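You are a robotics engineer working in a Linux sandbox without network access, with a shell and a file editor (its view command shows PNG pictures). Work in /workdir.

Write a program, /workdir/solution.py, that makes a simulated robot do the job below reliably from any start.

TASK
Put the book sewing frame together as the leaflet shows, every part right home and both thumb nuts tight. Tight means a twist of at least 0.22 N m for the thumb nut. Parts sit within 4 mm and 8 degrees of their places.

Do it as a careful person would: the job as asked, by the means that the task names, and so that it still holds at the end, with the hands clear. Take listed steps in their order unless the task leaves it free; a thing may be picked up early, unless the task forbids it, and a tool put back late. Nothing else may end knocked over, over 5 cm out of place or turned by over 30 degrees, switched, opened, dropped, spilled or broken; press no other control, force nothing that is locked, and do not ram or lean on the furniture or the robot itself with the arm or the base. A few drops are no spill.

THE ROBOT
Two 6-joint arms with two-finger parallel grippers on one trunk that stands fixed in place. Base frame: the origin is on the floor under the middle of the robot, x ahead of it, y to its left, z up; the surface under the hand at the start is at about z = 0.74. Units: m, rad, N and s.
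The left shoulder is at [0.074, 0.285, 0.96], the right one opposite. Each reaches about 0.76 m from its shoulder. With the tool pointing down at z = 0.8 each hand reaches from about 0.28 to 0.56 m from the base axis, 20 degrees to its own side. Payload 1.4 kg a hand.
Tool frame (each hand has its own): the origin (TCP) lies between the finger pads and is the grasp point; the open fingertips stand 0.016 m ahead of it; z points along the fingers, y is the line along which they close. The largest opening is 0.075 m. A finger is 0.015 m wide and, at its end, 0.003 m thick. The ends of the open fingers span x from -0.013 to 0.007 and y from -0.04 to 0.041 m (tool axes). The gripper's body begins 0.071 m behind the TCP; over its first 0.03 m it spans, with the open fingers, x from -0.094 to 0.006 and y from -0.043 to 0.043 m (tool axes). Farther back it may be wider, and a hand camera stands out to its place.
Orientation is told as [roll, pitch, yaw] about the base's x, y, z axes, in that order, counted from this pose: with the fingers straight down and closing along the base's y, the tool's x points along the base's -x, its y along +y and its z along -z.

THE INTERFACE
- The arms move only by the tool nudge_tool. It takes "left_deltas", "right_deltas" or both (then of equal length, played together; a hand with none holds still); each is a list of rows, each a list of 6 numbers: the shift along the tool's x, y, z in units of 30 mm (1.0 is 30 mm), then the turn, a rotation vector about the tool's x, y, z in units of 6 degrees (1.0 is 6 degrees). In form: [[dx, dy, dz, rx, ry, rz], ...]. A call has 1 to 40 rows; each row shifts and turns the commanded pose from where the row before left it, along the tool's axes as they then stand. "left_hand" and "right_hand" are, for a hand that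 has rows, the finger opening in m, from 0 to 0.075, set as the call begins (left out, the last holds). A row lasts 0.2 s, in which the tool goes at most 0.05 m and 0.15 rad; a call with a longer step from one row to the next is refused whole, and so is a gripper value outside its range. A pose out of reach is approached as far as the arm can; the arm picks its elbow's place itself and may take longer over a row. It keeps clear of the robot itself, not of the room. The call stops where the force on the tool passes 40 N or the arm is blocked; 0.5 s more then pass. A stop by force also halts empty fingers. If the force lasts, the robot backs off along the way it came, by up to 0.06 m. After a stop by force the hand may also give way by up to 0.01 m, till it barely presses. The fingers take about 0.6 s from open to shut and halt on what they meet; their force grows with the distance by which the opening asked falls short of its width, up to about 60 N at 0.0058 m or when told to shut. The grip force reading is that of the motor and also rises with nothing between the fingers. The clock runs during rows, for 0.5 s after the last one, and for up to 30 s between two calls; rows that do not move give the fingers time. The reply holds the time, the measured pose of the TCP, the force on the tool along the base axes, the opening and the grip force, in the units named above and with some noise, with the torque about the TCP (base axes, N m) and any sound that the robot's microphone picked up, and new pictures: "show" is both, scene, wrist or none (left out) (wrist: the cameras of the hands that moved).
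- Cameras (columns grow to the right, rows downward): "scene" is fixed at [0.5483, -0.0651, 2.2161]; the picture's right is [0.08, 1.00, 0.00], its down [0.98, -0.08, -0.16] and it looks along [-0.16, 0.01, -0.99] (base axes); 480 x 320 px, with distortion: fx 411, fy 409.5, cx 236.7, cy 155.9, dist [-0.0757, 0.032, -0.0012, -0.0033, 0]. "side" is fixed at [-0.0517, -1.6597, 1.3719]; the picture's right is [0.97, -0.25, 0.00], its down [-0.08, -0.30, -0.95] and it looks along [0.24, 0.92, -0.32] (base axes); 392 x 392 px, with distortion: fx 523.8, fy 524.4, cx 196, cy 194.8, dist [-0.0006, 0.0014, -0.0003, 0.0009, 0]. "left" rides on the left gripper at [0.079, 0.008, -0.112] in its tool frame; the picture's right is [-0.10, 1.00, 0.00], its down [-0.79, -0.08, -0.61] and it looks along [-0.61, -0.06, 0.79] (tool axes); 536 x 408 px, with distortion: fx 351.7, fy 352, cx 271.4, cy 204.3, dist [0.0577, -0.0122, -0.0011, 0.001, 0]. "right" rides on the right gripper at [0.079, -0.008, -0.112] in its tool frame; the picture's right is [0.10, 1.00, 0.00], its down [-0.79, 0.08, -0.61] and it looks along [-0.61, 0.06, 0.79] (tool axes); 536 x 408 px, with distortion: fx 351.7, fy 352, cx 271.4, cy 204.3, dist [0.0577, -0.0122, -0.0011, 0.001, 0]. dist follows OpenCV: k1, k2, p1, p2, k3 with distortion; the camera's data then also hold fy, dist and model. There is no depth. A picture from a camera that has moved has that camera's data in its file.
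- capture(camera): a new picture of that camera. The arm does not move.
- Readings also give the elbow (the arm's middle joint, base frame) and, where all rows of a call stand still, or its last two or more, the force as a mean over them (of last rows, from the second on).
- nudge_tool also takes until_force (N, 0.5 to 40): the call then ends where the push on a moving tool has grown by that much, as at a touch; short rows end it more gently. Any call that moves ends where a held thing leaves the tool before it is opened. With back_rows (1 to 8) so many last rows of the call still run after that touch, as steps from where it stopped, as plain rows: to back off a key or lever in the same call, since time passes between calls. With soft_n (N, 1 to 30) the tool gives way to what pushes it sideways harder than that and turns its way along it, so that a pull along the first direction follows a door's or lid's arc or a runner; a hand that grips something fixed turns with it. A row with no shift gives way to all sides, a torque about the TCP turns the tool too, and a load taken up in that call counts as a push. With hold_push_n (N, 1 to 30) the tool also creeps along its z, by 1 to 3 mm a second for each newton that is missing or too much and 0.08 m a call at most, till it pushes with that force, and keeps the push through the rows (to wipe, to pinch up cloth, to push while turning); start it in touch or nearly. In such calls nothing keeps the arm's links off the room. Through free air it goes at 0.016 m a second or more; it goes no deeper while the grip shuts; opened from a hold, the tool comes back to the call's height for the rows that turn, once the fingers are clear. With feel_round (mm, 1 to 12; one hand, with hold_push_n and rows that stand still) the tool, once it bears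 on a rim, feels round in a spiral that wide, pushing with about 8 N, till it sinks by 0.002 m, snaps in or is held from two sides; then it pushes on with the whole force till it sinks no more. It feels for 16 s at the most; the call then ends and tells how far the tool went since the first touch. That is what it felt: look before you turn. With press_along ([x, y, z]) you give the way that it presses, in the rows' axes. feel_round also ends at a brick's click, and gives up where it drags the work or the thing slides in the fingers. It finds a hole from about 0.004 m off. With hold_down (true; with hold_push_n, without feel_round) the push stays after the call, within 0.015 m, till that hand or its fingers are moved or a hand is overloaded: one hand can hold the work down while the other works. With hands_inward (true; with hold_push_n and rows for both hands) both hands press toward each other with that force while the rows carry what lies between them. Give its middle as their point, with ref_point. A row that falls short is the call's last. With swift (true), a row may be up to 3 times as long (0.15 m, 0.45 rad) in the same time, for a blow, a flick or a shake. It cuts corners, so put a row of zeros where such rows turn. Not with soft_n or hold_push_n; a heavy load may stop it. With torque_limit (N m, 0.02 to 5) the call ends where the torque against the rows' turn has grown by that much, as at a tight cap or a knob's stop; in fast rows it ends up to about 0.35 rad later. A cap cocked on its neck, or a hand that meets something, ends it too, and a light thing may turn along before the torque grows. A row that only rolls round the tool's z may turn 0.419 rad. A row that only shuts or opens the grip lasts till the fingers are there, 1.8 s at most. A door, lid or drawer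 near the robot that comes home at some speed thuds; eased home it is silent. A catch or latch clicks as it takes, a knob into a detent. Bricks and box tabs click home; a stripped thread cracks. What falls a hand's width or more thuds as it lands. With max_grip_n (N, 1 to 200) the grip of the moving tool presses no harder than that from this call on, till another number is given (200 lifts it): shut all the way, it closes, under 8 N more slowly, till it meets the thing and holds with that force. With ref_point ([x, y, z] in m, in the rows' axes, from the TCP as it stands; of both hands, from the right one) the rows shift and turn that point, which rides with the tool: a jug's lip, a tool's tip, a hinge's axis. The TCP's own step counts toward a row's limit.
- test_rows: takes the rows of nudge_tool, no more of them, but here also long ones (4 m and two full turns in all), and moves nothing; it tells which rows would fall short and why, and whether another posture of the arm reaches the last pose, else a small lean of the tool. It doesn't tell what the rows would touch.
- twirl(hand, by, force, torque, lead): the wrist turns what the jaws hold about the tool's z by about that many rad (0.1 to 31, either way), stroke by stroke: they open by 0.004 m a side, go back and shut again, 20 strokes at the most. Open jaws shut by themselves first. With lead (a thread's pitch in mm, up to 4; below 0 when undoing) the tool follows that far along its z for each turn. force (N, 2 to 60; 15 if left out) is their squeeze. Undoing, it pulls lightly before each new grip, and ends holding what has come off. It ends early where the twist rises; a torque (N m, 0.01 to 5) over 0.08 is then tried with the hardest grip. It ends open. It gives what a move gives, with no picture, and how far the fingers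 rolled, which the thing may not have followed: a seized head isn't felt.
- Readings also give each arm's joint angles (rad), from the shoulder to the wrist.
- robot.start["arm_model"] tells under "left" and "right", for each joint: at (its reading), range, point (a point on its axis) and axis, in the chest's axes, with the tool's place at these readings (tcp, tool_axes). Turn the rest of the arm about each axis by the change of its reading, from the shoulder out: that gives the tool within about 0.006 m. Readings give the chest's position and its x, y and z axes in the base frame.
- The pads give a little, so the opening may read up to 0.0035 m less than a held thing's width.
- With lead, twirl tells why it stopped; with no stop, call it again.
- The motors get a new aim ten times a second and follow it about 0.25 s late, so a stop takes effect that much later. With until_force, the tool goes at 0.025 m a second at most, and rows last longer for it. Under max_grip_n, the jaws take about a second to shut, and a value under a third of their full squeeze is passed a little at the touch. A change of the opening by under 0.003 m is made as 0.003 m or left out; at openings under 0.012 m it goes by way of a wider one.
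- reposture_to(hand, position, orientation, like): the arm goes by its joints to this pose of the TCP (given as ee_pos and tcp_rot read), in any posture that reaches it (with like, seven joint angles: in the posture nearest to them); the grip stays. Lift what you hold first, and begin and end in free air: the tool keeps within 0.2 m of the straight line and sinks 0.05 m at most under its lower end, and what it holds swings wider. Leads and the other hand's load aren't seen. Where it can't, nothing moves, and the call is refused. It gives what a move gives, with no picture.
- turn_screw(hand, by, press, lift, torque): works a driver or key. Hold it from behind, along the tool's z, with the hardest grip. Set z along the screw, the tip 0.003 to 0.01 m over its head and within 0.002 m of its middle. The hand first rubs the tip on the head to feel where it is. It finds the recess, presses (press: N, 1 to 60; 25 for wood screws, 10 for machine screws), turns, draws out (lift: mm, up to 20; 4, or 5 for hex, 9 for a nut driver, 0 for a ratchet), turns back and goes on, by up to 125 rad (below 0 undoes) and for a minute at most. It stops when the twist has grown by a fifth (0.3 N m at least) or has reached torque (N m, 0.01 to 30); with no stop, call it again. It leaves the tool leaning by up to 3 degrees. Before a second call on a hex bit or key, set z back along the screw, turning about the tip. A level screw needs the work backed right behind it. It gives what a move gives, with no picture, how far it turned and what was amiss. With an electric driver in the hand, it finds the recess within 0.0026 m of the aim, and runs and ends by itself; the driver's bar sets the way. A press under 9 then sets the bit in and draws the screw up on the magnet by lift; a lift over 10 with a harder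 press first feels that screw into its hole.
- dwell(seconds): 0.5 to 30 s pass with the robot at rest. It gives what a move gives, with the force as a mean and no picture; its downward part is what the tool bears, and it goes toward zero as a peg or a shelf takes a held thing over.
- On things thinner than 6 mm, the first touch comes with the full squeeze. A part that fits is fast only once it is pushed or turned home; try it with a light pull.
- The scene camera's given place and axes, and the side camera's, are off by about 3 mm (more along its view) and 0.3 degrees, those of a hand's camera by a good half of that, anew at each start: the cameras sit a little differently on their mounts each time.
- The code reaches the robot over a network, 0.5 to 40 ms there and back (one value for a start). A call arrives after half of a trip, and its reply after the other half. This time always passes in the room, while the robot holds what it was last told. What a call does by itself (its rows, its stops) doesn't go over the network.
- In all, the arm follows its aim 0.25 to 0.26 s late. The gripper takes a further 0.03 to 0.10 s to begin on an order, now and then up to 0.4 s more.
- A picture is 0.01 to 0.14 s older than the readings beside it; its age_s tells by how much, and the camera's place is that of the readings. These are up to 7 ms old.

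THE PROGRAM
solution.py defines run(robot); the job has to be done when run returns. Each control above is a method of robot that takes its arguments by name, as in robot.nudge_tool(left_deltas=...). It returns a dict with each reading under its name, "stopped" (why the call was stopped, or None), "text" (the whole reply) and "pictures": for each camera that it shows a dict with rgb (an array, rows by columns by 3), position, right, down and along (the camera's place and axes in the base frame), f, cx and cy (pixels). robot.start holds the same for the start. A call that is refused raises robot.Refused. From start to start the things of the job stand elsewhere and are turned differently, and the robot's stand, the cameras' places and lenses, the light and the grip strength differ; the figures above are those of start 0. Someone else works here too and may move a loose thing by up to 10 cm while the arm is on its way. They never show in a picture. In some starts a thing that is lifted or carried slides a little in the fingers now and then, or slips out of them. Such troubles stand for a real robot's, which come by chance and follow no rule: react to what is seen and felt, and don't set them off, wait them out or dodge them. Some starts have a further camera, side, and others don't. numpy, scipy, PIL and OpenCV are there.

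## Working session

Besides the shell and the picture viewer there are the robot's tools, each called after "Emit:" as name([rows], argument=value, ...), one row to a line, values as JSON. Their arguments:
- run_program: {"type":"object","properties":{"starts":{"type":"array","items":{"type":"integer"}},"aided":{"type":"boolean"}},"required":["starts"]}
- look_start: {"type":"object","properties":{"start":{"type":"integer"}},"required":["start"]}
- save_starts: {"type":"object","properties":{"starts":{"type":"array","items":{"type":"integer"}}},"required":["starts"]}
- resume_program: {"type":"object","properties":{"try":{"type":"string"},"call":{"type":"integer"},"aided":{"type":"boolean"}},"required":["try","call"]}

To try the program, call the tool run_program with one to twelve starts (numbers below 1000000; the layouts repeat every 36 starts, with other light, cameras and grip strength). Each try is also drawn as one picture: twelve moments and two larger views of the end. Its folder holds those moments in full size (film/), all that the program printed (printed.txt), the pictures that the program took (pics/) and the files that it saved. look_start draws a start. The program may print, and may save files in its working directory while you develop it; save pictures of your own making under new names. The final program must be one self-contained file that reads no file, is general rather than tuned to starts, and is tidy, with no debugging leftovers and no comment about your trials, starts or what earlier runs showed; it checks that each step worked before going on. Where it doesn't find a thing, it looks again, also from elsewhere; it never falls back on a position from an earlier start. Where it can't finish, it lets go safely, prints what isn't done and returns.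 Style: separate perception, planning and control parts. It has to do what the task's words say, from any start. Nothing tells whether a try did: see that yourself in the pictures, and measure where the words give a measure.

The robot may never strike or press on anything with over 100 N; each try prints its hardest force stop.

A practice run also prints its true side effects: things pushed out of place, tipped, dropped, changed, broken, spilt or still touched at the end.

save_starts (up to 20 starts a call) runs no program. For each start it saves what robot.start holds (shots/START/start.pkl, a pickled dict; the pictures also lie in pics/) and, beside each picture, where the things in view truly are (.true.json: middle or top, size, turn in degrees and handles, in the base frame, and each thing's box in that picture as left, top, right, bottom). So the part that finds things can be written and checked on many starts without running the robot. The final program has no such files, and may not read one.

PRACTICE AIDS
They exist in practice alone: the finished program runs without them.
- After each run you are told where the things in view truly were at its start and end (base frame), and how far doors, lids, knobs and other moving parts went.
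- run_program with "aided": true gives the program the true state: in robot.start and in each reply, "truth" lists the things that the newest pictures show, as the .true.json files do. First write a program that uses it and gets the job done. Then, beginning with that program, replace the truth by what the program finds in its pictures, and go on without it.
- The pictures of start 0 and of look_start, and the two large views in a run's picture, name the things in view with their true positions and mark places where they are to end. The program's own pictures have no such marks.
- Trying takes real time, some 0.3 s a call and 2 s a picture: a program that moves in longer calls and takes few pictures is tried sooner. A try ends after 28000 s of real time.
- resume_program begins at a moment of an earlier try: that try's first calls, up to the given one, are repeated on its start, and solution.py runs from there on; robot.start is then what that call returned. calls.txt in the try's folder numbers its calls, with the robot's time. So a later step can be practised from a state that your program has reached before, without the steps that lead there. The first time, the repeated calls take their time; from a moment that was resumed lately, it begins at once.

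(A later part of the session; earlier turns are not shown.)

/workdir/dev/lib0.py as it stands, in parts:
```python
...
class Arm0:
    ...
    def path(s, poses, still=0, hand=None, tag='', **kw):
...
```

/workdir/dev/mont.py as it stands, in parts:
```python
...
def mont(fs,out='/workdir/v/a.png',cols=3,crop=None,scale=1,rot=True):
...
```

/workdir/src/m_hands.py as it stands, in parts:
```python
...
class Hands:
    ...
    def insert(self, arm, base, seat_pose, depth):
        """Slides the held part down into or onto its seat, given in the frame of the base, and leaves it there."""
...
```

```bash
cd /workdir && cat src/h_plan.py
```

```text
# ======================================================================================================
# Planning
# ======================================================================================================

LOWEST_JOINTS = np.array([-1.9, -0.9, 0.47, -1.46, -1.4, -1.98])
HIGHEST_JOINTS = np.array([1.9, 1.95, 2.72, 1.49, 1.4, 1.98])
EASY_JOINTS = np.array([[-1.5, -0.5, 1.5, -1.1, -0.3, -1.4], [1.5, 1.6, 2.4, 1.2, 0.3, 1.4]])
TRUNK = Shape(BLACK, 1000).box((0, 0, 830), (326, 860, 126)).cylinder(130, 0, 860).cylinder(80, 860, 1700)
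FAR = 0.04


class Room:
    """Tells how far groups of balls are from a set of bodies, each a shape with its pose."""

    def __init__(self, bodies):
        solids = [(placed @ pose(solid.centre), *solid[1:]) for shape, placed in bodies for solid in shape.solids]
        placed, self.half, self.round = (np.array(column) for column in zip(*solids))
        self.back = inverse(placed)

    @staticmethod
    def _distance(points, half, is_round):
        x, y, z = np.moveaxis(abs(points), -1, 0)
        x, y = np.where(is_round, np.sqrt(x * x + y * y), x), np.where(is_round, 0, y)
        x, y, z = x - half[..., 0], y - half[..., 1], z - half[..., 2]
        return np.sqrt(sum(np.maximum(d, 0) ** 2 for d in (x, y, z))) + np.minimum(np.maximum(np.maximum(x, y), z), 0)

    def clearance(self, balls):
        """For balls[case, group, member], the least distance in each case, up to FAR."""
        middles = balls[..., :3].mean(2)
        radii = (norm(balls[..., :3] - middles[:, :, None]) + balls[..., 3]).max(2)
        rough = self._distance(apply(self.back, middles.reshape(-1, 3)), self.half[:, None], self.round[:, None])
        rough = rough.reshape(-1, *radii.shape)
        solid, case, group = np.nonzero(rough - radii < np.minimum((rough + radii).min((0, 2)), FAR)[:, None])
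        near, least = balls[case, group], np.full(len(balls), FAR)
        fine = self._distance(apply(self.back[solid], near[..., :3]), self.half[solid, None], self.round[solid, None])
        np.minimum.at(least, case, (fine - near[..., 3]).min(1))
        return least


def shape_balls(shape, placed):
    points = apply(placed, shape.surface[np.linspace(0, len(shape.surface) - 1, 84).astype(int)])
    points = points[np.argsort(points[:, np.ptp(points, axis=0).argmax()])]
    return np.column_stack([points, np.zeros(84)]).reshape(-1, 14, 4)


def way_length(a, b):
    return norm((b - a) * [0.45, 0.4, 0.35, 0.25, 0.2, 0.14])


class Planner:
    """Postures and paths for one arm among the given bodies, with its fingers so far open and maybe a load."""

    def __init__(self, arm, level, bodies, opening, load=None, reserve=0.08):
        self.arm, self.level, self.reserve = arm, level, reserve
        self.room, self.trunk = Room([(TRUNK, np.eye(4))] + bodies), Room([(TRUNK, np.eye(4))])
        self.bare = hand_balls(opening)
        self.hand = np.concatenate([self.bare, shape_balls(*load)]) if load else self.bare

    def joints(self, tools):
        q = self.arm.linkage.joints(tools)
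        return np.where(((q > LOWEST_JOINTS) & (q < HIGHEST_JOINTS)).all(-1, keepdims=True), q, np.nan)

    def strain(self, tools):
        """How awkward the postures for these tool poses are; infinite at the joints' limits."""
        q = self.arm.linkage.joints(tools)
        low, high = EASY_JOINTS
        beyond = np.maximum((low - q) / (low - LOWEST_JOINTS), (q - high) / (HIGHEST_JOINTS - high)).clip(0)
        troubled = sum(1.2 * np.exp(-(norm(q - posture) / 0.35) ** 2) for posture in self.arm.shunned)
        return np.where((beyond < 1 - self.reserve).all(-1), beyond ** 2 @ [1, 1, 3.5, 1, 1, 1] + troubled, np.inf)

    def clearance(self, q):
        hand = placed_balls(self.arm.linkage.tool(q), self.hand)
        limbs = arm_balls(self.arm.kinematics, q)
        balls = np.concatenate([hand, limbs[:, None]], 1)
        as_read = placed_balls(self.arm.kinematics.tool(q), self.bare[:-1])
        few = hand[:, :, 10, None]
        own = norm(few[..., :3] - limbs[:, None, :4, :3]) - few[..., 3] - limbs[:, None, :4, 3]
        return np.min([self.room.clearance(balls), (balls[..., 2] - balls[..., 3]).min((1, 2)) - self.level + 0.003,
                       1.3 * (self.trunk.clearance(as_read) - 0.006), own.min((1, 2)) - 0.01], 0)

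    def crowding(self, tools):
        """How tight it gets for tools[case, stage]; infinite where the arm would touch something."""
        gaps = self.clearance(self.arm.linkage.joints(tools.reshape(-1, 4, 4))).reshape(tools.shape[:2])
        return np.where(gaps.min(1) > 0.03 * self.reserve - 0.001, (np.maximum(1 - gaps / 0.01, 0) ** 2).mean(1), np.inf)

    def cheapest(self, tools, costs, roughly=False):
        """The cost and the index of the best of tools[case, stage]; roughly, by the postures alone."""
        costs = costs + self.strain(tools).mean(1)
        if roughly:
            return costs.min(), costs.argmin()
        order, best = np.argsort(costs), (np.inf, 0)
        for first in range(0, len(order), 16):
            some = order[first:first + 16]
            some = some[costs[some] < best[0]]
            if not len(some):
                break
            best = min(best, *zip(costs[some] + self.crowding(tools[some]), some))
        return best

    def route(self, end):
        """Postures, one for each row, on a free way from where the arm is to the end; None if there is none."""
        ways = (self._way(np.array([self.arm.q, end]), margin) for margin in (0.022, 0.012, 0.005, 0))
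        return next((self._paced(way) for way in ways if way), None)

    def _way(self, ends, margin):
        gaps = np.maximum(self.clearance(ends), [-0.03, -0.002])

        def joined(a, b):
            path = np.linspace(a, b, math.ceil(way_length(a, b) / 0.008) + 2)[1:]
            need = (gaps - 0.0015 + 0.12 * way_length(path[:, None], ends)).min(1).clip(max=margin)
            return all((self.clearance(path[k::4]) >= need[k::4]).all() for k in range(min(4, len(path))))

        if joined(*ends):
            return list(ends)
        outs = [[[q]] + [[q, up] for up in self._raised(q) if joined(q, up)] for q in ends]
        pairs = sorted(itertools.product(*outs), key=lambda pair: self._total(pair[0] + pair[1][::-1]))
        return next((a + b[::-1] for a, b in pairs[1:] if joined(a[-1], b[-1])), None) or self._explore(outs, joined)

    @staticmethod
    def _total(way):
        return sum(map(way_length, way, way[1:]))

    def _raised(self, q):
        """Postures above and behind the given one."""
        tool = self.arm.linkage.tool(q)
        back, aside = -tool[:3, 2], np.cross(tool[:3, 1], Z)
        shifts = np.array([0.025 * Z, 0.06 * Z, 0.13 * Z, 0.03 * back, 0.08 * back, 0.02 * Z - 0.08 * aside, 0.04 * (aside + Z)])
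        options = [option for option in self.joints(pose(shifts) @ tool) if np.isfinite(option).all()]
        return options + [np.clip(q - [0, lift, -bend, 0, 0, 0], LOWEST_JOINTS, HIGHEST_JOINTS)
                          for lift, bend in ((0.25, 0), (0.5, 0.1), (0.9, 0.3))]

    def _explore(self, trees, joined):
        """Grows random trees from both ends till they meet, and then cuts the corners."""
        chance = np.random.default_rng(0)
        ends = np.array([tree[0][0] for tree in trees])
        low = np.maximum(ends.min(0) - [0.4, 1.0, 0.6, 0.8, 0.6, 0.6], LOWEST_JOINTS)
        high = np.minimum(ends.max(0) + [0.4, 0.1, 0.6, 0.4, 0.6, 0.6], HIGHEST_JOINTS)
        for turn in range(400):
            mine, theirs, aim = trees[turn % 2], trees[1 - turn % 2], chance.uniform(low, high)
            branch = mine[way_length(np.array([b[-1] for b in mine]), aim).argmin()]
            q = branch[-1] + (aim - branch[-1]) * min(1, chance.uniform(0.03, 0.15) / way_length(branch[-1], aim))
            if not joined(branch[-1], q):
                continue
            mine.append(branch + [q])
            other = theirs[way_length(np.array([b[-1] for b in theirs]), q).argmin()]
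            if joined(q, other[-1]):
                way, kept = (mine[-1] + other[::-1])[::1 - 2 * (turn % 2)], [0]
                while kept[-1] < len(way) - 1:
                    k = kept[-1]
                    kept.append(next(n for n in range(len(way) - 1, k, -1) if n == k + 1 or joined(way[k], way[n])))
                return [way[k] for k in kept]
        return None

    def _paced(self, way):
        """Spaces the rows of a way: short ones near things and toward its end."""
        path = np.vstack([way[0]] + [np.linspace(a, b, math.ceil(way_length(a, b) / 0.006) + 2)[1:]
                                     for a, b in zip(way, way[1:])])
        steps = way_length(path[:-1], path[1:])
        pace = np.clip(1.4 * minimum_filter1d(self.clearance(path[1:]), 7), 0.012, 0.05)
        pace = np.minimum(pace, 0.004 + 0.8 * np.cumsum(steps[::-1])[::-1])
        times = np.concatenate([[0], np.cumsum(steps / pace + 1e-9)])
        rows = np.linspace(0, times[-1], math.ceil(times[-1]) + 1)[1:]
        return np.column_stack([np.interp(rows, times, joint) for joint in path.T])


# ------------------------------------------------------------------------------------------------------
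# Taking parts from one place to another
# ------------------------------------------------------------------------------------------------------

Transfer = namedtuple("Transfer", "cost arm grip grasp goal")
NO_TRANSFER = Transfer(np.inf, None, None, None, None)
APPROACH = 0.045
LIFT = 0.03
OVERHEAD = 0.022
LENS = np.array([79, 0, -112]) * MM
PAD_TIP, PAD_MIDLINE = np.array([-0.5, 0, 15]) * MM, unit([-0.35, 0, -1])


def grasps(kind, grip, placed, step=0.12):
    """Tool poses, in a part's frame, for taking it as it lies, and a cost for each."""
    lines, up = np.vstack([grip.lines, np.negative(grip.lines)]), placed[2, :3]
    lines = lines[abs(lines @ up) < (0.4 if grip.stretch else 0.27)]
    if grip.stretch is None:
        lines = np.vstack([unit(lines + np.outer(lean - lines @ up, up)) for lean in (0, -0.14, 0.14, -0.28, 0.28)])
    options = list(itertools.product(lines, np.arange(-0.72, 0.93, step), grip.holds))
    if not options:
        return np.zeros((0, 4, 4)), np.zeros(0)
    lines, tilts, holds = (np.array(column) for column in zip(*options))
    ahead = unit(np.cross(lines, up))
    axes = np.stack([ahead, lines, np.cross(ahead, lines)], -1) @ rot_y(-tilts) @ FINGERS_DOWN
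    rise = up @ axes
    corners = np.vstack([FINGER_END, FINGER_KNEE]) + Y * grip.opening / 2 - PAD_TIP
    lowest = (rise @ np.vstack([corners, corners * [1, -1, 1]]).T).min(1)
    height = holds * MM @ up - (KINDS[kind].shape.surface @ up).min()
    below = np.minimum(0.009, np.maximum(height - 0.0025, 0.8 * height))
    spots = PAD_TIP + PAD_MIDLINE * ((below + lowest) / (rise @ PAD_MIDLINE))[:, None]
    tools, costs = pose(holds * MM, axes) @ pose(-spots), 14 * (lines @ up) ** 2 + (holds[:, 0] / 60) ** 2
    if grip.stretch is None:
        return tools[spots[:, 2] < 0.018], (costs + grip.risk + 2 * lines[:, 2] ** 4)[spots[:, 2] < 0.018]
    bearing = holds[:, None] * [MM, MM, 0] + (np.arange(*grip.stretch)[:, None] + 0.5) * MM * Z
    x, _, z = np.moveaxis(apply(inverse(tools), bearing), -1, 0) / MM
    covered = ((x < 5.5) & (z < 14) & (x > 0.83 * z - 18.5)).sum(1)
    sole_out_of_view = np.maximum((inverse(tools)[:, :3, 3] - LENS) @ [1, 0, 0.25], 0) * (up[2] > -0.5)
    return tools[covered >= 5], (costs + 2 / np.maximum(covered, 1) + 20 * sole_out_of_view)[covered >= 5]


def staged(tools, rises, backs):
    """For each tool pose, the same raised and the same drawn back along the fingers."""
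    return np.stack([pose(rise * Z) @ tools for rise in rises] + [tools @ pose(-back * Z) for back in backs], -3)


def plan_placing(planner, tools, costs, goals, depth, roughly=False):
    """The cost, the grasp and the goal with which a part is best set down, or slid down by a depth."""
    placings = (goals[:, None] @ tools).reshape(-1, 4, 4)
    costs = np.tile(costs, len(goals)) + 0.6 * (placings[:, 2, 0] + 0.25) ** 2
    able = np.flatnonzero(placings[:, 2, 2] < -3 * planner.reserve)
    if not len(able):
        return np.inf, None, None
    short = pose(min(0.009, depth / 4) * Z) @ placings[able]
    cost, k = planner.cheapest(staged(short, (0, depth + OVERHEAD), (0.025,)), costs[able], roughly)
    return cost, tools[able[k] % len(tools)], goals[able[k] // len(tools)]


class Pickings:
    """The ways in which the arms can take a part as it is placed among some bodies."""

    def __init__(self, bench, kind, placed, bodies, any_grip=False):
        self.level, self.ways = bench.level, []
        for grip in KINDS[kind].grips[:None if any_grip else 1]:
            tools, costs = grasps(kind, grip, placed, 0.12 if abs(placed[2, 2]) > 0.9 and len(grip.lines) > 1 else 0.04)
            stages = staged(placed @ tools, (0, LIFT), (APPROACH / 2, APPROACH))
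            for arm in bench.arms.values():
                planner = Planner(arm, self.level, bodies, grip.opening)
                total = costs + planner.strain(stages).mean(1)
                able = total < 2 + min((way[-1].min() for way in self.ways if way[1] is not grip), default=np.inf)
                if able.any():
                    total[able] += planner.crowding(stages[able])
                    able &= np.isfinite(total)
                if able.any():
                    self.ways.append((planner, grip, tools[able], total[able]))

    def transfer(self, goals, depth=0.0, bodies=None, roughly=False):
        """The best way to one of the goals, maybe among other bodies than at the start."""
        options = [NO_TRANSFER]
        for planner, grip, tools, costs in self.ways:
            planner = Planner(planner.arm, self.level, bodies, grip.opening) if bodies else planner
            cost, grasp, goal = plan_placing(planner, tools, costs, goals, depth, roughly)
            options.append(Transfer(cost, planner.arm, grip, grasp, goal))
        return min(options, key=lambda option: option.cost)
```

```bash
cd /workdir && cat src/i_plan.py
```

```text
# ------------------------------------------------------------------------------------------------------
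# Laying the work out
# ------------------------------------------------------------------------------------------------------

LEAFLET_BULK = functools.reduce(lambda shape, k: shape.box((80 + 16 * k, 0, 23 * k), (250 - 32 * k, 450, 46 * k)),
                                range(1, 7), Shape(ANY, 1000))
BED_BULK = Shape(ANY, 1000).box((0, 0, 13), (345, 175, 26))
STAND_BULK = Shape(ANY, 1000).box((0, 0, 105), (190, 135, 210))
UNSEEN_TABLE = Shape(ANY, 1000).box((700, 0, 840), (800, 1600, 210))
HAND_BULK = Shape(ANY, 1000).box((-44, 0, -130), (104, 125, 160)).box((55, 0, -122), (110, 60, 46))
FINGER_BULK = Shape(ANY, 1000).box((-11, 0, 2), (36, 12, 28)).box((-30, 0, -31), (74, 34, 38))
LIMB_BULK = Shape(ANY, 1000).cylinder(90, -42, 42)
PARKED = np.array([1.55, -0.25, 1.75, 1.25, 0, 0])
STROKE_STEP = 0.125

# Slants of a line of sight, the best first, and spots of a picture that keep the fingers well away from what it shows.
FROM_ABOVE, ASLANT, FROM_THE_SIDE = (0.36, 0.06, 0.2, 0.5, 0.65, 0.8, 0.95), (1.1, 0.95, 1.25, 1.4, 1.55), (1.4, 1.1, 1.25, 1.55)
PAST_THE_FINGERS = ((0, -0.33), (-0.42, -0.28), (0.42, -0.28))


def bodies_of(bench, but=()):
    """The shape and pose of everything that an arm has to keep clear of."""
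    bodies = [(STAND_BULK if thing.name == "stand" and thing in bench.unread else thing.shape, thing.pose())
              for thing in bench.world.things if thing not in but]
    if any(thing.name == "stand" and not bench.knows(thing) for thing in bench.unread):
        bodies.append((UNSEEN_TABLE, np.eye(4)))
    return bodies if bench.leaflet is None else bodies + [(LEAFLET_BULK, bench.leaflet)]


def frame_bodies(bed, seat):
    """The frame on a bed at this pose, as it stands when a seat is the last of its step to be filled."""
    done = SEATS[:max(k for k, other in enumerate(SEATS) if other.kind == seat.kind) + 1]
    return [(KINDS["bed"].shape, bed)] + [(KINDS[other.kind].shape, bed @ seat_on_bed(other)) for other in done if other != seat]


def goals_of(bed, seat):
    return bed @ seat_on_bed(seat) @ KINDS[seat.kind].symmetries


def gaps(bodies, shape, poses):
    """How far a shape is from the bodies at each of the poses."""
    return Room(bodies).clearance(placed_balls(poses, np.pad(shape.surface[None, ::2], ((0, 0), (0, 0), (0, 1)))))


def other_arm_bodies(bench, arm):
    other, = (other for other in bench.arms.values() if other is not arm)
    hand = [(HAND_BULK, other.tool())] + [(FINGER_BULK, other.tool() @ pose(way * (other.opening / 2 + 0.004))) for way in (Y, -Y)]
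    return hand + [(LIMB_BULK, pose(ball[:3])) for ball in arm_balls(other.kinematics, other.q)]


def plan_view(bench, point, distance, arms, earlier, slants, spots=((0, -0.2),)):
    """An arm and a tool pose from which its camera sees a point, if possible from elsewhere than the earlier places:
    at one of the spots of its picture, and at one of the slants from the vertical, the nearer to the first the better."""
    best, things = (np.inf, None, None), [(thing.shape, thing.pose()) for thing in bench.world.things]
    grid = np.meshgrid(np.arange(24) * 15 * DEG, slants, (-0.7, 0, 0.7), (1, 1.15, 1.3, 1.5), range(len(spots)))
    yaw, slant, roll, reach, spot = (column.ravel() for column in grid)
    for arm in arms:
        others = other_arm_bodies(bench, arm)
        planner, screens = Planner(arm, bench.level, bodies_of(bench) + others, WIDEST), Room([(TRUNK, np.eye(4))] + things + others)
        mount = bench.eyes.cameras[arm.side].local
        ahead = unit(np.pad(spots, ((0, 0), (0, 1)), constant_values=1) @ mount[:3, :3].T)[spot]
        across = unit(np.cross(Y, ahead))
        sighting = pose(mount[:3, 3] + ahead * distance * reach[:, None], np.stack([across, np.cross(ahead, across), ahead], -1))
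        tools = pose(point, rot_z(yaw) @ rot_y(-slant) @ FINGERS_DOWN @ rot_z(roll)) @ inverse(sighting)
        eyes, q = apply(tools, mount[:3, 3]), planner.joints(tools)
        costs = planner.strain(tools) + (slant - slants[0]) ** 2 + 0.3 * roll ** 2 + 3 * (reach - 1)
        costs += sum(2 * np.exp(-(norm(eyes - eye) / (0.4 * distance)) ** 2) for eye in earlier)
        costs += 0.5 * np.nan_to_num(way_length(arm.q, q))
        for k in np.argsort(costs):
            if costs[k] >= best[0]:
                break
            sight = np.pad(np.linspace(eyes[k], point + 0.015 * Z, 40)[:-7], ((0, 0), (0, 1)))
            if planner.clearance(q[k, None])[0] > 0.022 and screens.clearance(sight[None, None])[0] > 0.008:
                best = (costs[k], arm, tools[k])
    return best[1:]


def plan_strokes(bench, place, bodies):
    """The cost, the arm, the grasp and the headings of the best stroke for turning a nut down at a place."""
    tools, _ = grasps("nut", NUT_GRIP, np.eye(4))
    tools = tools[(tools[:, 1, 1] > 0.999) & (tools[:, 0, 2] > -0.01)][::2][:3]
    headings = np.arange(math.pi, -math.pi, -STROKE_STEP)
    options = [(np.inf, None, None, None)]
    for arm, grasp in itertools.product(bench.arms.values(), tools):
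        planner = Planner(arm, bench.level, bodies, NUT_GRIP.opening)
        stages = staged(pose(place, rot_z(headings)) @ grasp, (0,), (0.02,))
        q = planner.joints(stages)
        able = (q[..., 2] > 0.95).all(1) & (abs(q[:, 0, 3:]) < [1.35, 1.1, 1.9]).all(1)
        if able.any() and bodies:
            able[able] = planner.clearance(q[able, 0]) > 0.0015
        runs = [list(run) for ok, run in itertools.groupby(range(len(able)), able.__getitem__) if ok]
        run = max(runs, key=len, default=[])
        if len(run) > 6:
            cost = 2 / (len(run) * STROKE_STEP) + 1.5 * grasp[0, 2] ** 2 + 3 * (np.maximum(1.5 - q[run, 0, 2], 0) ** 2).mean()
            options.append((cost, arm, grasp, headings[run]))
    return min(options, key=lambda option: option[0])


def slide(start, end, count):
    """Poses along the bed's way from one pose to another."""
    return np.array([start @ from_twist(twist_between(start, end) * share) for share in np.linspace(0, 1, count)])


def plan_bed(bench, parts):
    """Where the bed should stand, so that each part is within easy reach of its seat."""
    now, shape = bench.bed.pose(), bench.bed.shape
    stands = [(stand.shape, stand.pose()) for stand in bench.things["stand"]]
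    loose = [thing for thing in bench.world.things if thing.parent is None and thing.name not in FURNITURE]
    spare = min(0.015, gaps(stands, shape, now[None])[0] - 0.001)
    bar, nuts = STEPS[3][0], STEPS[4]
    bar_grasps = grasps("crossbar", KINDS["crossbar"].grips[0], np.eye(4))
    planners = [Planner(arm, bench.level, [], WIDEST) for arm in bench.arms.values()]
    pickings = {seat: Pickings(bench, seat.kind, parts[seat].pose(), bodies_of(bench, (parts[seat],)))
                for seat in STEPS[0] + STEPS[1] if parts[seat].parent is not bench.bed}

    def costs(bed, way):
        yield min(6, *(plan_placing(p, *bar_grasps, goals_of(bed, bar), bar.depth * MM, True)[0] for p in planners))
        for nut in nuts:
            place = (bed @ seat_on_bed(nut))[:3, 3]
            yield min(6, plan_strokes(bench, place, [])[0]) + 20 * max(0, 0.37 - place[0])
        for seat, picking in pickings.items():
            yield 0.2 * min(5, picking.transfer(goals_of(bed, seat), seat.depth * MM + 0.01, roughly=True).cost) ** 2
        for thing in loose if len(way) else ():
            yield 0.15 * (gaps([(shape, placed) for placed in way], thing.shape, thing.pose()[None])[0] < 0.02)

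    moves = np.array(list(itertools.product(np.arange(-0.24, 0.061, 0.03), np.linspace(-0.12, 0.12, 9), (-0.25, 0, 0.25))))
    moves = moves[(abs(moves[:, 2]) < 4.5 * norm(moves[:, :2])) & (norm(moves) > 0.001)]
    best = (sum(costs(now, [])), now)
    for cost, (x, y, turn) in sorted(zip(0.6 + 3 * norm(moves * [1, 1.3, 0.4]), map(tuple, moves))):
        bed = pose((x, y, 0)) @ now @ pose(axes=rot_z(turn))
        way = slide(now, bed, 7)
        if gaps(stands, shape, way).min() > spare and bench.inset(apply(bed, shape.surface)).min() > 0.01:
            for cost in itertools.accumulate(costs(bed, way), initial=cost):
                if cost > best[0]:
                    break
            else:
                best = (cost, bed)
    return best[1]


def free_spots(bench, kind, bodies, chance):
    """Poses at which a part could be laid on the table, those nearest to where an arm works best first."""
    shape, count = KINDS[kind].shape, 4000
    places = np.column_stack([chance.uniform([0.24, -0.62], [0.6, 0.62], (count, 2)), np.full(count, bench.level)])
    rest = resting(kind, *KINDS[kind].rests[0])
    spots = pose(places, rot_z(chance.uniform(0, 2 * math.pi, count))) @ pose(-apply(rest, shape.middle) * [1, 1, 0]) @ rest
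    spots = spots[bench.inset(apply(spots, shape.surface[::8])).min(1) > 0.022]
    spots = spots[gaps(bodies, shape, spots) > 0.018] if len(spots) else spots
    reach = np.min([norm((spots[:, :3, 3] - arm.kinematics.base)[:, :2]) for arm in bench.arms.values()], 0)
    return spots[np.argsort(abs(reach - 0.32) + chance.uniform(0, 0.15, len(spots)))]


def ways_to_lay(kind):
    """The poses, against a resting one, at which a part may be let go. A hanger may stay on edge."""
    spec = KINDS[kind]
    rest = resting(kind, *spec.rests[0])
    ways = rolled(rest, (0, 66, 90, 114)) if kind == "hanger" else [rest]
    return np.concatenate([inverse(rest) @ way @ spec.symmetries for way in ways])


def plan_shift(bench, part, bodies, keep_off, onward, chance, first_choice=None):
    """A transfer that lays a part down where it is handier. onward tells the cost of going on from a pose."""
    pickings, options = Pickings(bench, part.name, part.pose(), bodies, any_grip=True), [NO_TRANSFER]
    spots = list(free_spots(bench, part.name, bodies + keep_off, chance)[:200]) if pickings.ways else []
    for spot in spots if first_choice is None else [first_choice] + spots:
        step = pickings.transfer(spot @ ways_to_lay(part.name))
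        if np.isfinite(step.cost):
            options.append(step._replace(cost=step.cost + min(onward(step.goal), 50) + norm((spot - part.pose())[:3, 3])))
        if sum(option.cost < 50 for option in options) >= 12:
            break
    return min(options, key=lambda option: option.cost)
```

```bash
cd /workdir && dev/build.sh final && wc -l solution.py && cat dev/build.sh && cat dev/dbg.py
```

```text
2567 solution.py
#!/bin/bash
# build.sh "debug args" -> debug build ; build.sh final -> plain
cd /workdir
if [ "$1" = final ]; then cat src/[a-p]_*.py > solution.py; else (cat src/[a-p]_*.py dev/dbg.py; echo "def run(robot): debug(robot, $1)") > solution.py; fi
python -c "import ast;ast.parse(open('/workdir/solution.py').read())"


# ---- development aids (not part of the final program) ----
import pickle as _pk, time as _tm, traceback as _tb
np.set_printoptions(precision=1, suppress=True, linewidth=190)
_S = dict(n=0, calls=0, t=0, truth=[], depth=0, step=0, skip=0, job=None, im=None, stop=None)
_LOG = open('log.txt', 'w')
def log(*a): print(*a, file=_LOG, flush=True)
def show(T): return f"{T[:3, 3] * 1e3} {rot_vector(T) / DEG}"
class _Robot:
    def __init__(s, r): s.r = r; s.start = r.start; s.Refused = r.Refused
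    def __getattr__(s, k):
        def f(**kw):
            _S['calls'] += 1
            try: r = getattr(s.r, k)(**kw)
            except s.Refused as e: log('  !! refused', k, e); raise
            _S['t'] = r.get('t', _S['t'])
            if k == 'capture': _S['truth'] = r.get('truth') or []
            else:
                odd = [l for l in r['text'].split('\n') if not l.startswith(('left_', 'right_', 'chest', 't:')) and 'joints allow' not in l and 'stops so far' not in l]
                if odd: log('  !!', _S['calls'], k, odd)
            return r
        return f
def _flush():
    if _S['im'] is not None: cv2.imwrite(f"d{_S['n']:03d}_{_S['cam']}.jpg", _S['im'][..., ::-1], [1, 80]); _S['im'] = None
def _wrap(cls, name):
    def deco(g):
        f = getattr(cls, name); setattr(cls, name, lambda *a, **k: g(f, *a, **k)); getattr(cls, name).__name__ = name
    return deco
@_wrap(Eyes, 'picture')
def _(f, self, name, data):
    _flush(); p = f(self, name, data); _S['n'] += 1; p.n = _S['n']; _S['data'] = data; _S['pic'] = p
    im = (255 * (np.asarray(data['rgb']) / 255.) ** 0.75).astype(np.uint8)
    _S.update(cam=name, im=cv2.resize(im, None, fx=2, fy=2, interpolation=cv2.INTER_CUBIC))
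    return p
def _draw(eyes, thing, col):
    picture, T = _S['pic'], thing.pose()
    S = inverse(picture.camera.pose()) @ T; eye = inverse(S)[:3, 3]; E = thing.shape.edges(eye)
    k = eyes.unhidden(picture, apply(T, E.points), (thing,)) & ~thing.shape.hides(eye, E.points + 0.001 * E.outward, -0.15 * MM)
    for u, v in picture.project(apply(S, E.points[k])): cv2.circle(_S['im'], (int(round(2 * u + .5)), int(round(2 * v + .5))), 1, col, -1)
_NAMES = dict(bed='frame bed', stand='parts stand', crossbar='crossbar', upright='upright', collar='height collar', nut='thumb nut', anchor='tape anchor', hanger='tape hanger')
def _true(thing):
    c = [t for t in _S['truth'] if t['name'] == _NAMES[thing.name] and 'centre' in t]
    return min(c, key=lambda t: norm(middle_of(thing) - t['centre']), default=None)
def _err(thing):
    t = _true(thing)
    if t is None: return ''
    return f"err {(middle_of(thing) - t['centre']) * 1e3} tilt {math.acos(min(1, abs(thing.pose()[2, 2]))) / DEG:.0f}/{t.get('tilt')} yaw {heading(thing.pose()) / DEG:.0f}/{t.get('yaw')}"
@_wrap(Eyes, 'fit')
def _(f, self, picture, thing, *a):
    e = f(self, picture, thing, *a); e.thing = thing; return e
@_wrap(EdgeFit, 'best')
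def _(f, self, *a, **k):
    m = f(self, *a, **k)
    if m is not None and hasattr(self, 'thing'): _S.setdefault('ms', {}).setdefault(self.thing, []).append(m)
    return m
def _report(bench, seen):
    for th, ms in _S.pop('ms', {}).items():
        r = seen.get(th, bench.knows(th)); m = max(ms, key=lambda m: m.score)
        log(f"    p{_S['n']}{_S['cam'][0]}{'*' if any(a.held is th for a in bench.arms.values()) else ''} {th.name} {r} {ms[0].share:.2f}" + (f">{m.share:.2f}" if len(ms) > 1 else '') + f"/{m.count}", m.twist[:3] * 1e3, m.twist[3:] / DEG, _err(th) if bench.knows(th) else '')
        if bench.knows(th): _draw(bench.eyes, th, (0, 255, 255) if r else (255, 0, 255))
@_wrap(Bench, 'look')
def _(f, self, arm):
    if _S.get('dump'):
        import io; b = io.BytesIO(); _P(b).dump((self, arm))
        seen = f(self, arm); _report(self, seen)
        _pk.dump((b.getvalue(), _S['data'], _S['truth']), open(f"l{_S['n']:03d}.pkl", 'wb')); return seen
    seen = f(self, arm); _report(self, seen); return seen
@_wrap(Bench, 'overlook')
def _(f, self):
    r = f(self); _report(self, {}); log('  overlook', [tuple(np.round(p[:2] * 100).astype(int).tolist()) for p in r]); _pk.dump((self.outline, self.leaflet), open('table.pkl', 'wb'))
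    back = inverse(_S['pic'].camera.pose())
    for P in (np.column_stack([self.outline, np.full(len(self.outline), .74)]), apply(self.leaflet, np.array([[0, -.21, 0], [0, .21, 0], [.185, .21, .265], [.185, -.21, .265]]))):
        cv2.polylines(_S['im'], [np.round(2 * _S['pic'].project(apply(back, P))).astype(np.int32)], True, (255, 255, 0))
    return r
def _word(a):
    if isinstance(a, Node): return f"{a.name}{np.round(middle_of(a) * 1e3).astype(int)}"
    if isinstance(a, Arm): return a.side
    if isinstance(a, Seat): return f"{a.kind}@{a.x}"
    if isinstance(a, Transfer): return f"{a.arm.side} w{a.grip.width} risk {a.grip.risk} askew {math.degrees(math.asin(min(1, abs(a.grasp[2, 1])))):.0f} cost {a.cost:.1f} endtilt {math.atan2(-(a.goal @ a.grasp)[2, 0], -(a.goal @ a.grasp)[2, 2]):.2f}"
    if isinstance(a, np.ndarray) and a.shape in ((3,), (4, 4)): return str(np.round((a if a.ndim == 1 else a[:3, 3]) * 1e3).astype(int))
    return ''
for _name in ('view', 'pick', 'put_down', 'insert', 'drag', 'screw', 'nip_up', 'slide_home', 'call_onlooker', 'check_seat'):
    @_wrap(Hands, _name)
    def _(f, self, *a, _name=_name, **k):
        log(f"  > {_name} c{_S['calls']} p{_S['n']}", *filter(None, map(_word, a))); return f(self, *a, **k)
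@_wrap(Arm, 'twist')
def _(f, self):
    r = f(self); log(f"    twist {r:.2f} read {self.reply[self.side + '_torque'][2]} q5 {self.q[5]:.2f} lag {(self.aim - self.q)[5] * 1e3:.0f} w {self.opening}", self.tool()[:3, 3] * 1e3); return r
@_wrap(Arm, 'grip')
def _(f, self, opening, *a, **k):
    f(self, opening, *a, **k)
    if opening == 0 and k.get('max_grip_n') != 8: log('    shut', self.opening, self.reply[self.side + '_finger_force'])
@_wrap(Hunt, 'rule_out')
def _(f, self, tried): log('   miss', tried * [1e3, 1e3, 1 / DEG]); return f(self, tried)
@_wrap(Fitting, 'landing')
def _(f, self): r = f(self); log('    landing', r * [1e3, 1e3, 1 / DEG], f"h {(self.height() - self.depth) * 1e3:.1f}"); return r
@_wrap(Job, 'recover')
def _(f, self, trouble):
    log(f"  !! SETBACK c{_S['calls']} p{_S['n']}", trouble, [x.name for x in _tb.extract_tb(trouble.__traceback__) if x.name not in ('_', '<lambda>')][1:]); return f(self, trouble)
class _Stop(Exception): pass
_SHARED = {**{('shape', k): v.shape for k, v in KINDS.items()}, **{('grip', k, i): g for k, v in KINDS.items() for i, g in enumerate(v.grips)}}
class _P(_pk.Pickler):
    def persistent_id(self, o):
        if isinstance(o, _Robot): return 'robot'
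        if isinstance(o, (Shape, Grip)): return next((k for k, v in _SHARED.items() if v is o), None)
        return o.__name__ if isinstance(o, type) and globals().get(o.__name__) is o else None
class _U(_pk.Unpickler):
    def persistent_load(self, n): return _S['robot'] if n == 'robot' else _SHARED[n] if isinstance(n, tuple) else globals()[n]
@_wrap(Job, 'persist')
def _(f, self, action, *a, **k):
    if _S['depth'] == 0:
        _S['step'] += 1
        if _S['step'] < _S['skip']: return
        _P(open(f"s{_S['step']:02d}.pkl", 'wb')).dump((self, _S['calls']))
        if _S['stop'] and _S['step'] >= _S['stop']: raise _Stop
    log(f"= step {_S['step']} {action.__name__}", *filter(None, map(_word, a[:1])), f"c{_S['calls']} t{_S['t']:.0f} real {_tm.time() - _S['t0']:.0f}")
    _S['depth'] += 1
    try: return f(self, action, *a, **{**k, **({'tries': _S['tries']} if _S['tries'] else {})})
    finally: _S['depth'] -= 1
def debug(robot, resume=None, step=0, stop=None, tries=None, dump=True):
    _S.update(dump=dump, robot=_Robot(robot), skip=step, stop=stop, t0=_tm.time(), tries=tries)
    if resume: job, _S['calls'] = _U(open(f'/workdir/runs/{resume}/s{step:02d}.pkl', 'rb')).load()
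    else: job = Job(_S['robot'])
    try:
        job.build(); job.withdraw(); log('= DONE')
    except _Stop: log('= STOP')
    except Setback as e: log('= FAILED', e)
    except Exception: log('= CRASH', _tb.format_exc())
    log(f"= end c{_S['calls']} t{_S['t']:.0f} real {_tm.time() - _S['t0']:.0f} cpu {_tm.process_time():.0f}"); _flush()
```

Emit:
run_program(starts=[109,112])

```text
start 109: the program ran to its end; ended at 1539 s after 1001 calls; force stops 0; side effects: none; picture: runs/036_start109/film.png
truly, at the start (base frame, m): frame bed middle [0.548, 0.146, 0.753], turned -83.0 degrees; tape anchor middle [0.462, 0.429, 0.773], turned -88.0 degrees; tape hanger middle [0.584, 0.364, 0.748], turned -179.0 degrees; tape anchor middle [0.464, 0.369, 0.773], turned -88.0 degrees; tape hanger middle [0.357, 0.582, 0.747], turned -92.0 degrees; tape anchor middle [0.493, -0.193, 0.773], turned -81.0 degrees; tape hanger middle [0.327, -0.044, 0.747], turned -142.0 degrees; tape anchor middle [0.483, -0.134, 0.773], turned -81.0 degrees; tape hanger middle [0.34, -0.201, 0.747], turned -173.0 degrees; upright middle [0.535, 0.494, 0.84], turned -88.0 degrees; height collar middle [0.462, 0.491, 0.778], turned -88.0 degrees; upright middle [0.577, -0.242, 0.84], turned -81.0 degrees; height collar middle [0.505, -0.254, 0.778], turned -81.0 degrees; crossbar middle [0.347, 0.257, 0.748], turned -83.0 degrees; thumb nut middle [0.633, 0.482, 0.749], turned -117.0 degrees; thumb nut middle [0.322, 0.042, 0.749], turned 42.0 degrees
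truly, at the end (base frame, m): frame bed middle [0.444, 0.157, 0.753], turned -83.0 degrees; tape anchor middle [0.394, 0.233, 0.771], turned -83.0 degrees; tape hanger middle [0.401, 0.18, 0.898], turned 97.0 degrees; tape anchor middle [0.401, 0.179, 0.771], turned -83.0 degrees; tape hanger middle [0.395, 0.233, 0.898], turned 98.0 degrees; tape anchor middle [0.414, 0.071, 0.771], turned -83.0 degrees; tape hanger middle [0.408, 0.125, 0.898], turned 97.0 degrees; tape anchor middle [0.407, 0.125, 0.771], turned -84.0 degrees; tape hanger middle [0.415, 0.072, 0.898], turned 98.0 degrees; upright middle [0.388, 0.283, 0.838], turned -85.0 degrees; height collar middle [0.388, 0.283, 0.886], turned -126.0 degrees; upright middle [0.42, 0.022, 0.838], turned -84.0 degrees; height collar middle [0.421, 0.023, 0.886], turned -40.0 degrees; crossbar middle [0.405, 0.152, 0.904], turned -83.0 degrees; thumb nut middle [0.388, 0.283, 0.921], turned -159.0 degrees; thumb nut middle [0.42, 0.022, 0.921], turned 49.0 degrees

start 112: the program ran to its end; ended at 1440 s after 885 calls; force stops 0; side effects: none; picture: runs/036_start112/film.png
truly, at the start (base frame, m): frame bed middle [0.544, 0.016, 0.753], turned -89.0 degrees; tape anchor middle [0.402, 0.312, 0.773], turned -79.0 degrees; tape hanger middle [0.66, 0.405, 0.747], turned 83.0 degrees; tape anchor middle [0.413, 0.253, 0.773], turned -79.0 degrees; tape hanger middle [0.566, 0.418, 0.747], turned -139.0 degrees; tape anchor middle [0.507, -0.271, 0.773], turned -102.0 degrees; tape hanger middle [0.314, -0.209, 0.747], turned -112.0 degrees; tape anchor middle [0.52, -0.212, 0.773], turned -102.0 degrees; tape hanger middle [0.408, -0.263, 0.747], turned 158.0 degrees; upright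 middle [0.464, 0.387, 0.84], turned -79.0 degrees; height collar middle [0.392, 0.373, 0.778], turned -79.0 degrees; upright middle [0.567, -0.347, 0.84], turned -102.0 degrees; height collar middle [0.495, -0.332, 0.778], turned -102.0 degrees; crossbar middle [0.36, -0.006, 0.748], turned 66.0 degrees; thumb nut middle [0.306, 0.307, 0.749], turned -103.0 degrees; thumb nut middle [0.412, -0.361, 0.749], turned 44.0 degrees
truly, at the end (base frame, m): frame bed middle [0.429, 0.02, 0.753], turned -87.0 degrees; tape anchor middle [0.384, 0.099, 0.771], turned -87.0 degrees; tape hanger middle [0.388, 0.044, 0.898], turned 93.0 degrees; tape anchor middle [0.387, 0.045, 0.771], turned -87.0 degrees; tape hanger middle [0.384, 0.099, 0.898], turned 92.0 degrees; tape anchor middle [0.393, -0.063, 0.771], turned -87.0 degrees; tape hanger middle [0.391, -0.01, 0.898], turned 92.0 degrees; tape anchor middle [0.39, -0.01, 0.771], turned -87.0 degrees; tape hanger middle [0.394, -0.063, 0.898], turned 94.0 degrees; upright middle [0.382, 0.15, 0.838], turned -89.0 degrees; height collar middle [0.382, 0.15, 0.886], turned -109.0 degrees; upright middle [0.396, -0.114, 0.838], turned -90.0 degrees; height collar middle [0.396, -0.114, 0.886], turned -42.0 degrees; crossbar middle [0.389, 0.017, 0.904], turned 93.0 degrees; thumb nut middle [0.382, 0.15, 0.921], turned 179.0 degrees; thumb nut middle [0.396, -0.114, 0.921], turned 86.0 degrees
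```

View /workdir/runs/036_start112/film.png

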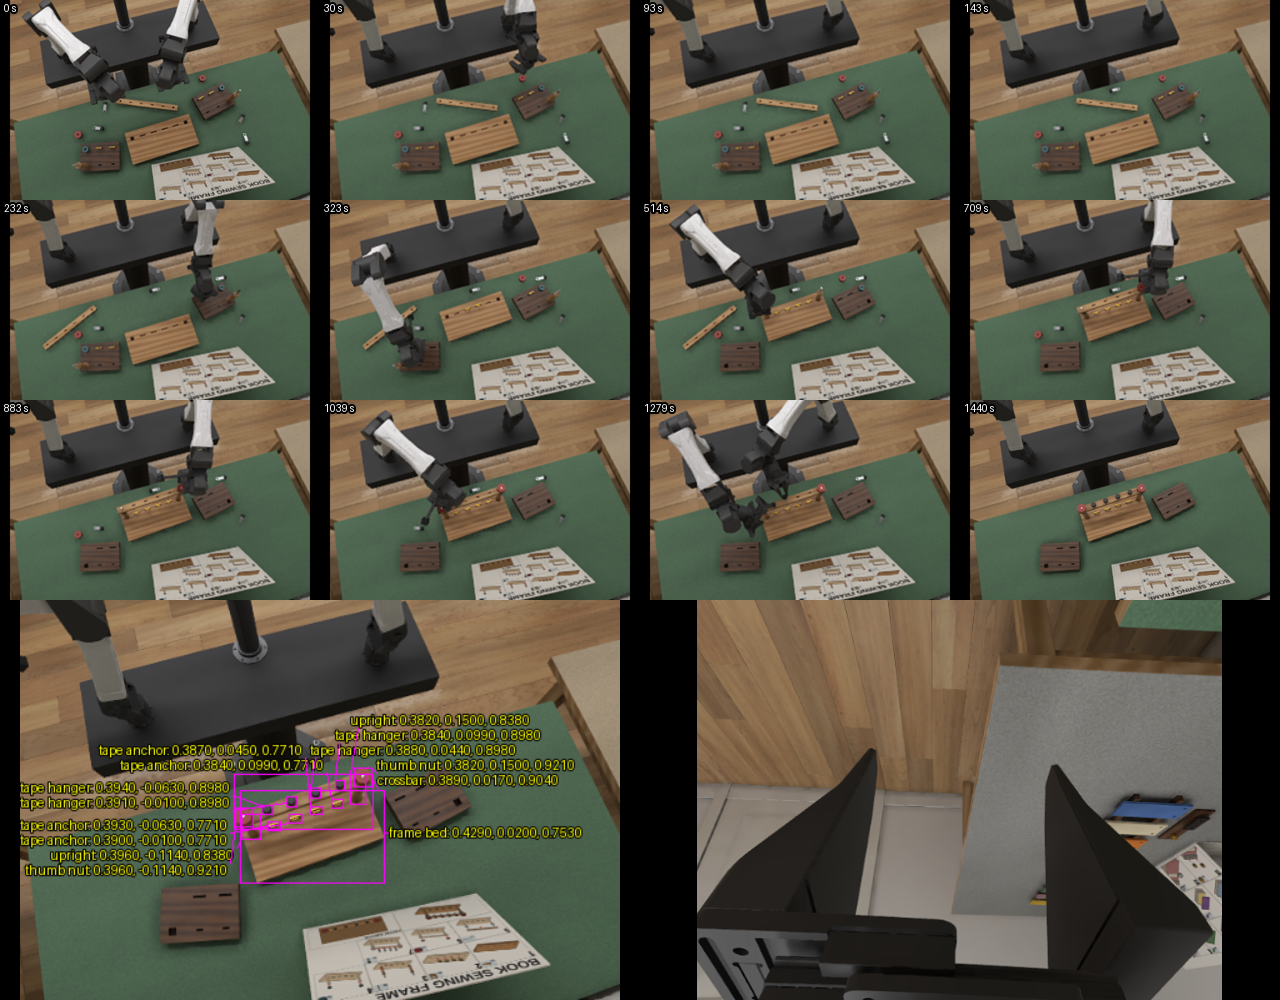

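```bash
cd /workdir && cp solution.py dev/fallback_036.py && grep -n '> pick\|> put\|!!\|shut\|= step\|FAILED' runs/035_start92/log.txt | cut -c1-200 | head -40
```

```text
1:= step 1 survey c0 t0 real 0
94:= step 2 lay_out c59 t146 real 152
95:= step 2 move_aside nut@132 c59 t146 real 168
96:= step 2 move_aside hanger@81 c59 t146 real 168
97:  > pick c59 p20 hanger[ 672 -226  747] right w0.014 risk 2.7 askew 27 cost 5.6 endtilt 0.63
102:    shut 0.0 38.2
103:    shut 0.0 37.9
104:  !! SETBACK c76 p22 the fingers missed their part ['move_aside', 'pick', 'grasp', 'squeeze']
105:  > pick c76 p22 hanger[ 674 -225  747] right w0.014 risk 2.7 askew 27 cost 6.6 endtilt 0.65
110:    shut 0.0 40.1
111:    shut 0.0 40.6
112:  !! SETBACK c90 p24 the fingers missed their part ['move_aside', 'pick', 'grasp', 'squeeze']
113:  > pick c90 p24 hanger[ 675 -224  747] right w0.056 risk 3.7 askew 79 cost 7.3 endtilt 0.48
116:  !! SETBACK c94 p25 the hanger lies otherwise than it seemed ['move_aside', 'pick', 'grasp', 'reach_for']
117:= step 2 move_aside hanger@27 c94 t208 real 225
118:  > pick c94 p25 hanger[338 -85 747] right w0.02 risk 0 askew 0 cost 1.0 endtilt 0.24
129:    shut 0.0184 52.2
135:  > put_down c107 p28 right [ 347 -179  742]
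140:= step 2 move_aside hanger@-27 c116 t236 real 260
141:  > pick c116 p30 hanger[427 180 747] left w0.02 risk 0 askew 0 cost 1.3 endtilt -0.08
146:    shut 0.0184 51.9
151:  > put_down c131 p33 left [348 226 742]
158:= step 2 move_aside nut@-132 c140 t274 real 299
159:= step 2 move_aside hanger@-81 c140 t274 real 300
160:  > pick c140 p35 hanger[672 371 747] left w0.02 risk 0 askew 0 cost 2.7 endtilt 0.76
168:    shut 0.0184 52.2
171:  > put_down c153 p38 left [363 477 742]
180:= step 2 move_aside crossbar@0 c163 t312 real 341
181:  > pick c163 p40 crossbar[423 -21 748] right w0.028 risk 0 askew 0 cost 1.3 endtilt 0.24
187:    shut 0.0274 51.7
191:  > put_down c177 p43 right [ 484 -466  740]
198:= step 3 fit anchor@27 c186 t353 real 382
199:  > pick c186 p45 anchor[ 439 -277  773] right w0.028 risk 0 askew 0 cost 0.4 endtilt 0.58
218:    shut 0.027 52.3
242:= step 4 draw_bed_near c211 t382 real 425
249:    shut 0.027 52.4
253:= step 5 fit anchor@81 c242 t413 real 483
254:  > pick c242 p56 anchor[ 451 -336  773] right w0.028 risk 0 askew 0 cost 0.2 endtilt 0.27
270:    shut 0.027 51.5
338:= step 6 fit anchor@-27 c288 t463 real 570
```

```bash
cd /workdir && sed -n 97,116p runs/035_start92/log.txt | cut -c1-220; cat dev/mont.py; cat dev/rp.py; python - <<'E'
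import sys; sys.path.insert(0,'dev')
from mont import mont
import glob
mont([glob.glob(f'runs/035_start92/d{n:03d}_*.jpg')[0] for n in (21,22,24,25)],cols=2,scale=0.6)
E
```

```text
  > pick c59 p20 hanger[ 672 -226  747] right w0.014 risk 2.7 askew 27 cost 5.6 endtilt 0.63
    p21r bed True 0.99/18 [0.7 0.7 1.6] [ 0.1  0.  -0. ] err [0.2 2.  0. ] tilt 0/0 yaw -83/-83.0
    p21r hanger True 0.89/91 [ 2.2 -0.1  0.2] [-0.1 -0.2  1.5] err [ 1.9  2.1 -0.1] tilt 79/80 yaw 6/6.0
    p22r bed True 1.00/19 [-0.1 -0.  -0. ] [-0. -0.  0.] err [0.4 2.2 0. ] tilt 0/0 yaw -83/-83.0
    p22r hanger True 0.86/91 [ 0.9  0.3 -0.3] [ 0.1 -0.1  0.6] err [ 2.3  2.3 -0. ] tilt 79/80 yaw 6/6.0
    shut 0.0 38.2
    shut 0.0 37.9
  !! SETBACK c76 p22 the fingers missed their part ['move_aside', 'pick', 'grasp', 'squeeze']
  > pick c76 p22 hanger[ 674 -225  747] right w0.014 risk 2.7 askew 27 cost 6.6 endtilt 0.65
    p23r bed True 1.00/22 [ 0.4 -0.4 -0.1] [-0.1 -0.   0. ] err [0.4 2.8 0. ] tilt 0/0 yaw -83/-83.0
    p23r hanger True 0.56>0.66/91 [ 7.6 -1.8  1.6] [-0.7 -4.4 -1.7] err [-1.2  3.1  0.1] tilt 79/79 yaw 6/-1.0
    p24r bed True 0.98/21 [0.1 0.2 0.1] [ 0.1 -0.  -0. ] err [0.3 2.8 0. ] tilt 0/0 yaw -83/-83.0
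    p24r hanger True 0.59>0.60/91 [ 7.4 -1.5  0.1] [-1.1 -5.7 -2.1] err [-1.2  3.2  0.1] tilt 79/79 yaw 6/-1.0
    shut 0.0 40.1
    shut 0.0 40.6
  !! SETBACK c90 p24 the fingers missed their part ['move_aside', 'pick', 'grasp', 'squeeze']
  > pick c90 p24 hanger[ 675 -224  747] right w0.056 risk 3.7 askew 79 cost 7.3 endtilt 0.48
    p25r bed True 0.75>0.74/54 [ 1.2 -0.2 -1.2] [-0.1 -0.3  0.1] err [0.3 2.8 0. ] tilt 0/0 yaw -83/-83.0
    p25r hanger True 0.21>0.91/91 [23.  -3.2  4.4] [-0.7 -7.   0.4] err [-1.9  1.4  0. ] tilt 80/80 yaw -1/-1.0
  !! SETBACK c94 p25 the hanger lies otherwise than it seemed ['move_aside', 'pick', 'grasp', 'reach_for']
import sys,glob
from PIL import Image, ImageDraw
def mont(fs,out='/workdir/v/a.png',cols=3,crop=None,scale=1,rot=True):
    ims=[]
    for f in fs:
        im=Image.open(f).convert('RGB')
        if crop: im=im.crop(crop)
        if rot: im=im.rotate(180)
        if scale!=1: im=im.resize((int(im.width*scale),int(im.height*scale)),Image.BICUBIC)
        ImageDraw.Draw(im).text((2,2),f.split('/')[-1][:-4],fill=(255,255,0))
        ims.append(im)
    w=max(i.width for i in ims);h=max(i.height for i in ims)
    W=Image.new('RGB',(w*min(cols,len(ims)),h*((len(ims)+cols-1)//cols)))
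    for i,im in enumerate(ims): W.paste(im,((i%cols)*w,(i//cols)*h))
    W.save(out)
# offline replay of dumped looks: exec'ed prelude
import sys,glob,io,os,pickle,time
sys.path.insert(0,'/workdir/dev'); os.chdir('/tmp')
exec(''.join(open(f).read() for f in sorted(glob.glob('/workdir/src/[a-p]_*.py'))))
np.set_printoptions(precision=1, suppress=True, linewidth=190)
_SHARED = {**{('shape', k): v.shape for k, v in KINDS.items()}, **{('grip', k, i): g for k, v in KINDS.items() for i, g in enumerate(v.grips)}}
class Rob:
    def capture(s,camera): return {'pictures':{camera:s.data}}
class _U(pickle.Unpickler):
    def persistent_load(self, n): return self.rob if n == 'robot' else _SHARED[n] if isinstance(n, tuple) else globals()[n]
def load(f):
    b,data,truth=pickle.load(open(f,'rb')); u=_U(io.BytesIO(b)); u.rob=Rob(); u.rob.data=data
    bench,arm=u.load(); bench.demand=Bench.CLEAR_MATCH; return bench,arm,data,truth
def loadjob(f):
    u=_U(open(f,'rb')); u.rob=Rob(); return u.load()[0]
def draw(im,eyes,picture,thing,col,k=2):
    T=thing.pose(); S = inverse(picture.camera.pose()) @ T; eye = inverse(S)[:3, 3]; E = thing.shape.edges(eye)
    m = eyes.unhidden(picture, apply(T, E.points), (thing,)) & ~thing.shape.hides(eye, E.points + 0.001 * E.outward, -0.15 * MM)
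    for u, v in picture.project(apply(S, E.points[m])): cv2.circle(im, (int(round(k * u + (k-1)/2)), int(round(k * v + (k-1)/2))), 1, col, -1)
def canvas(data,k=2): return cv2.resize((255 * (np.asarray(data['rgb']) / 255.) ** 0.75).astype(np.uint8), None, fx=k, fy=k, interpolation=cv2.INTER_CUBIC)
```

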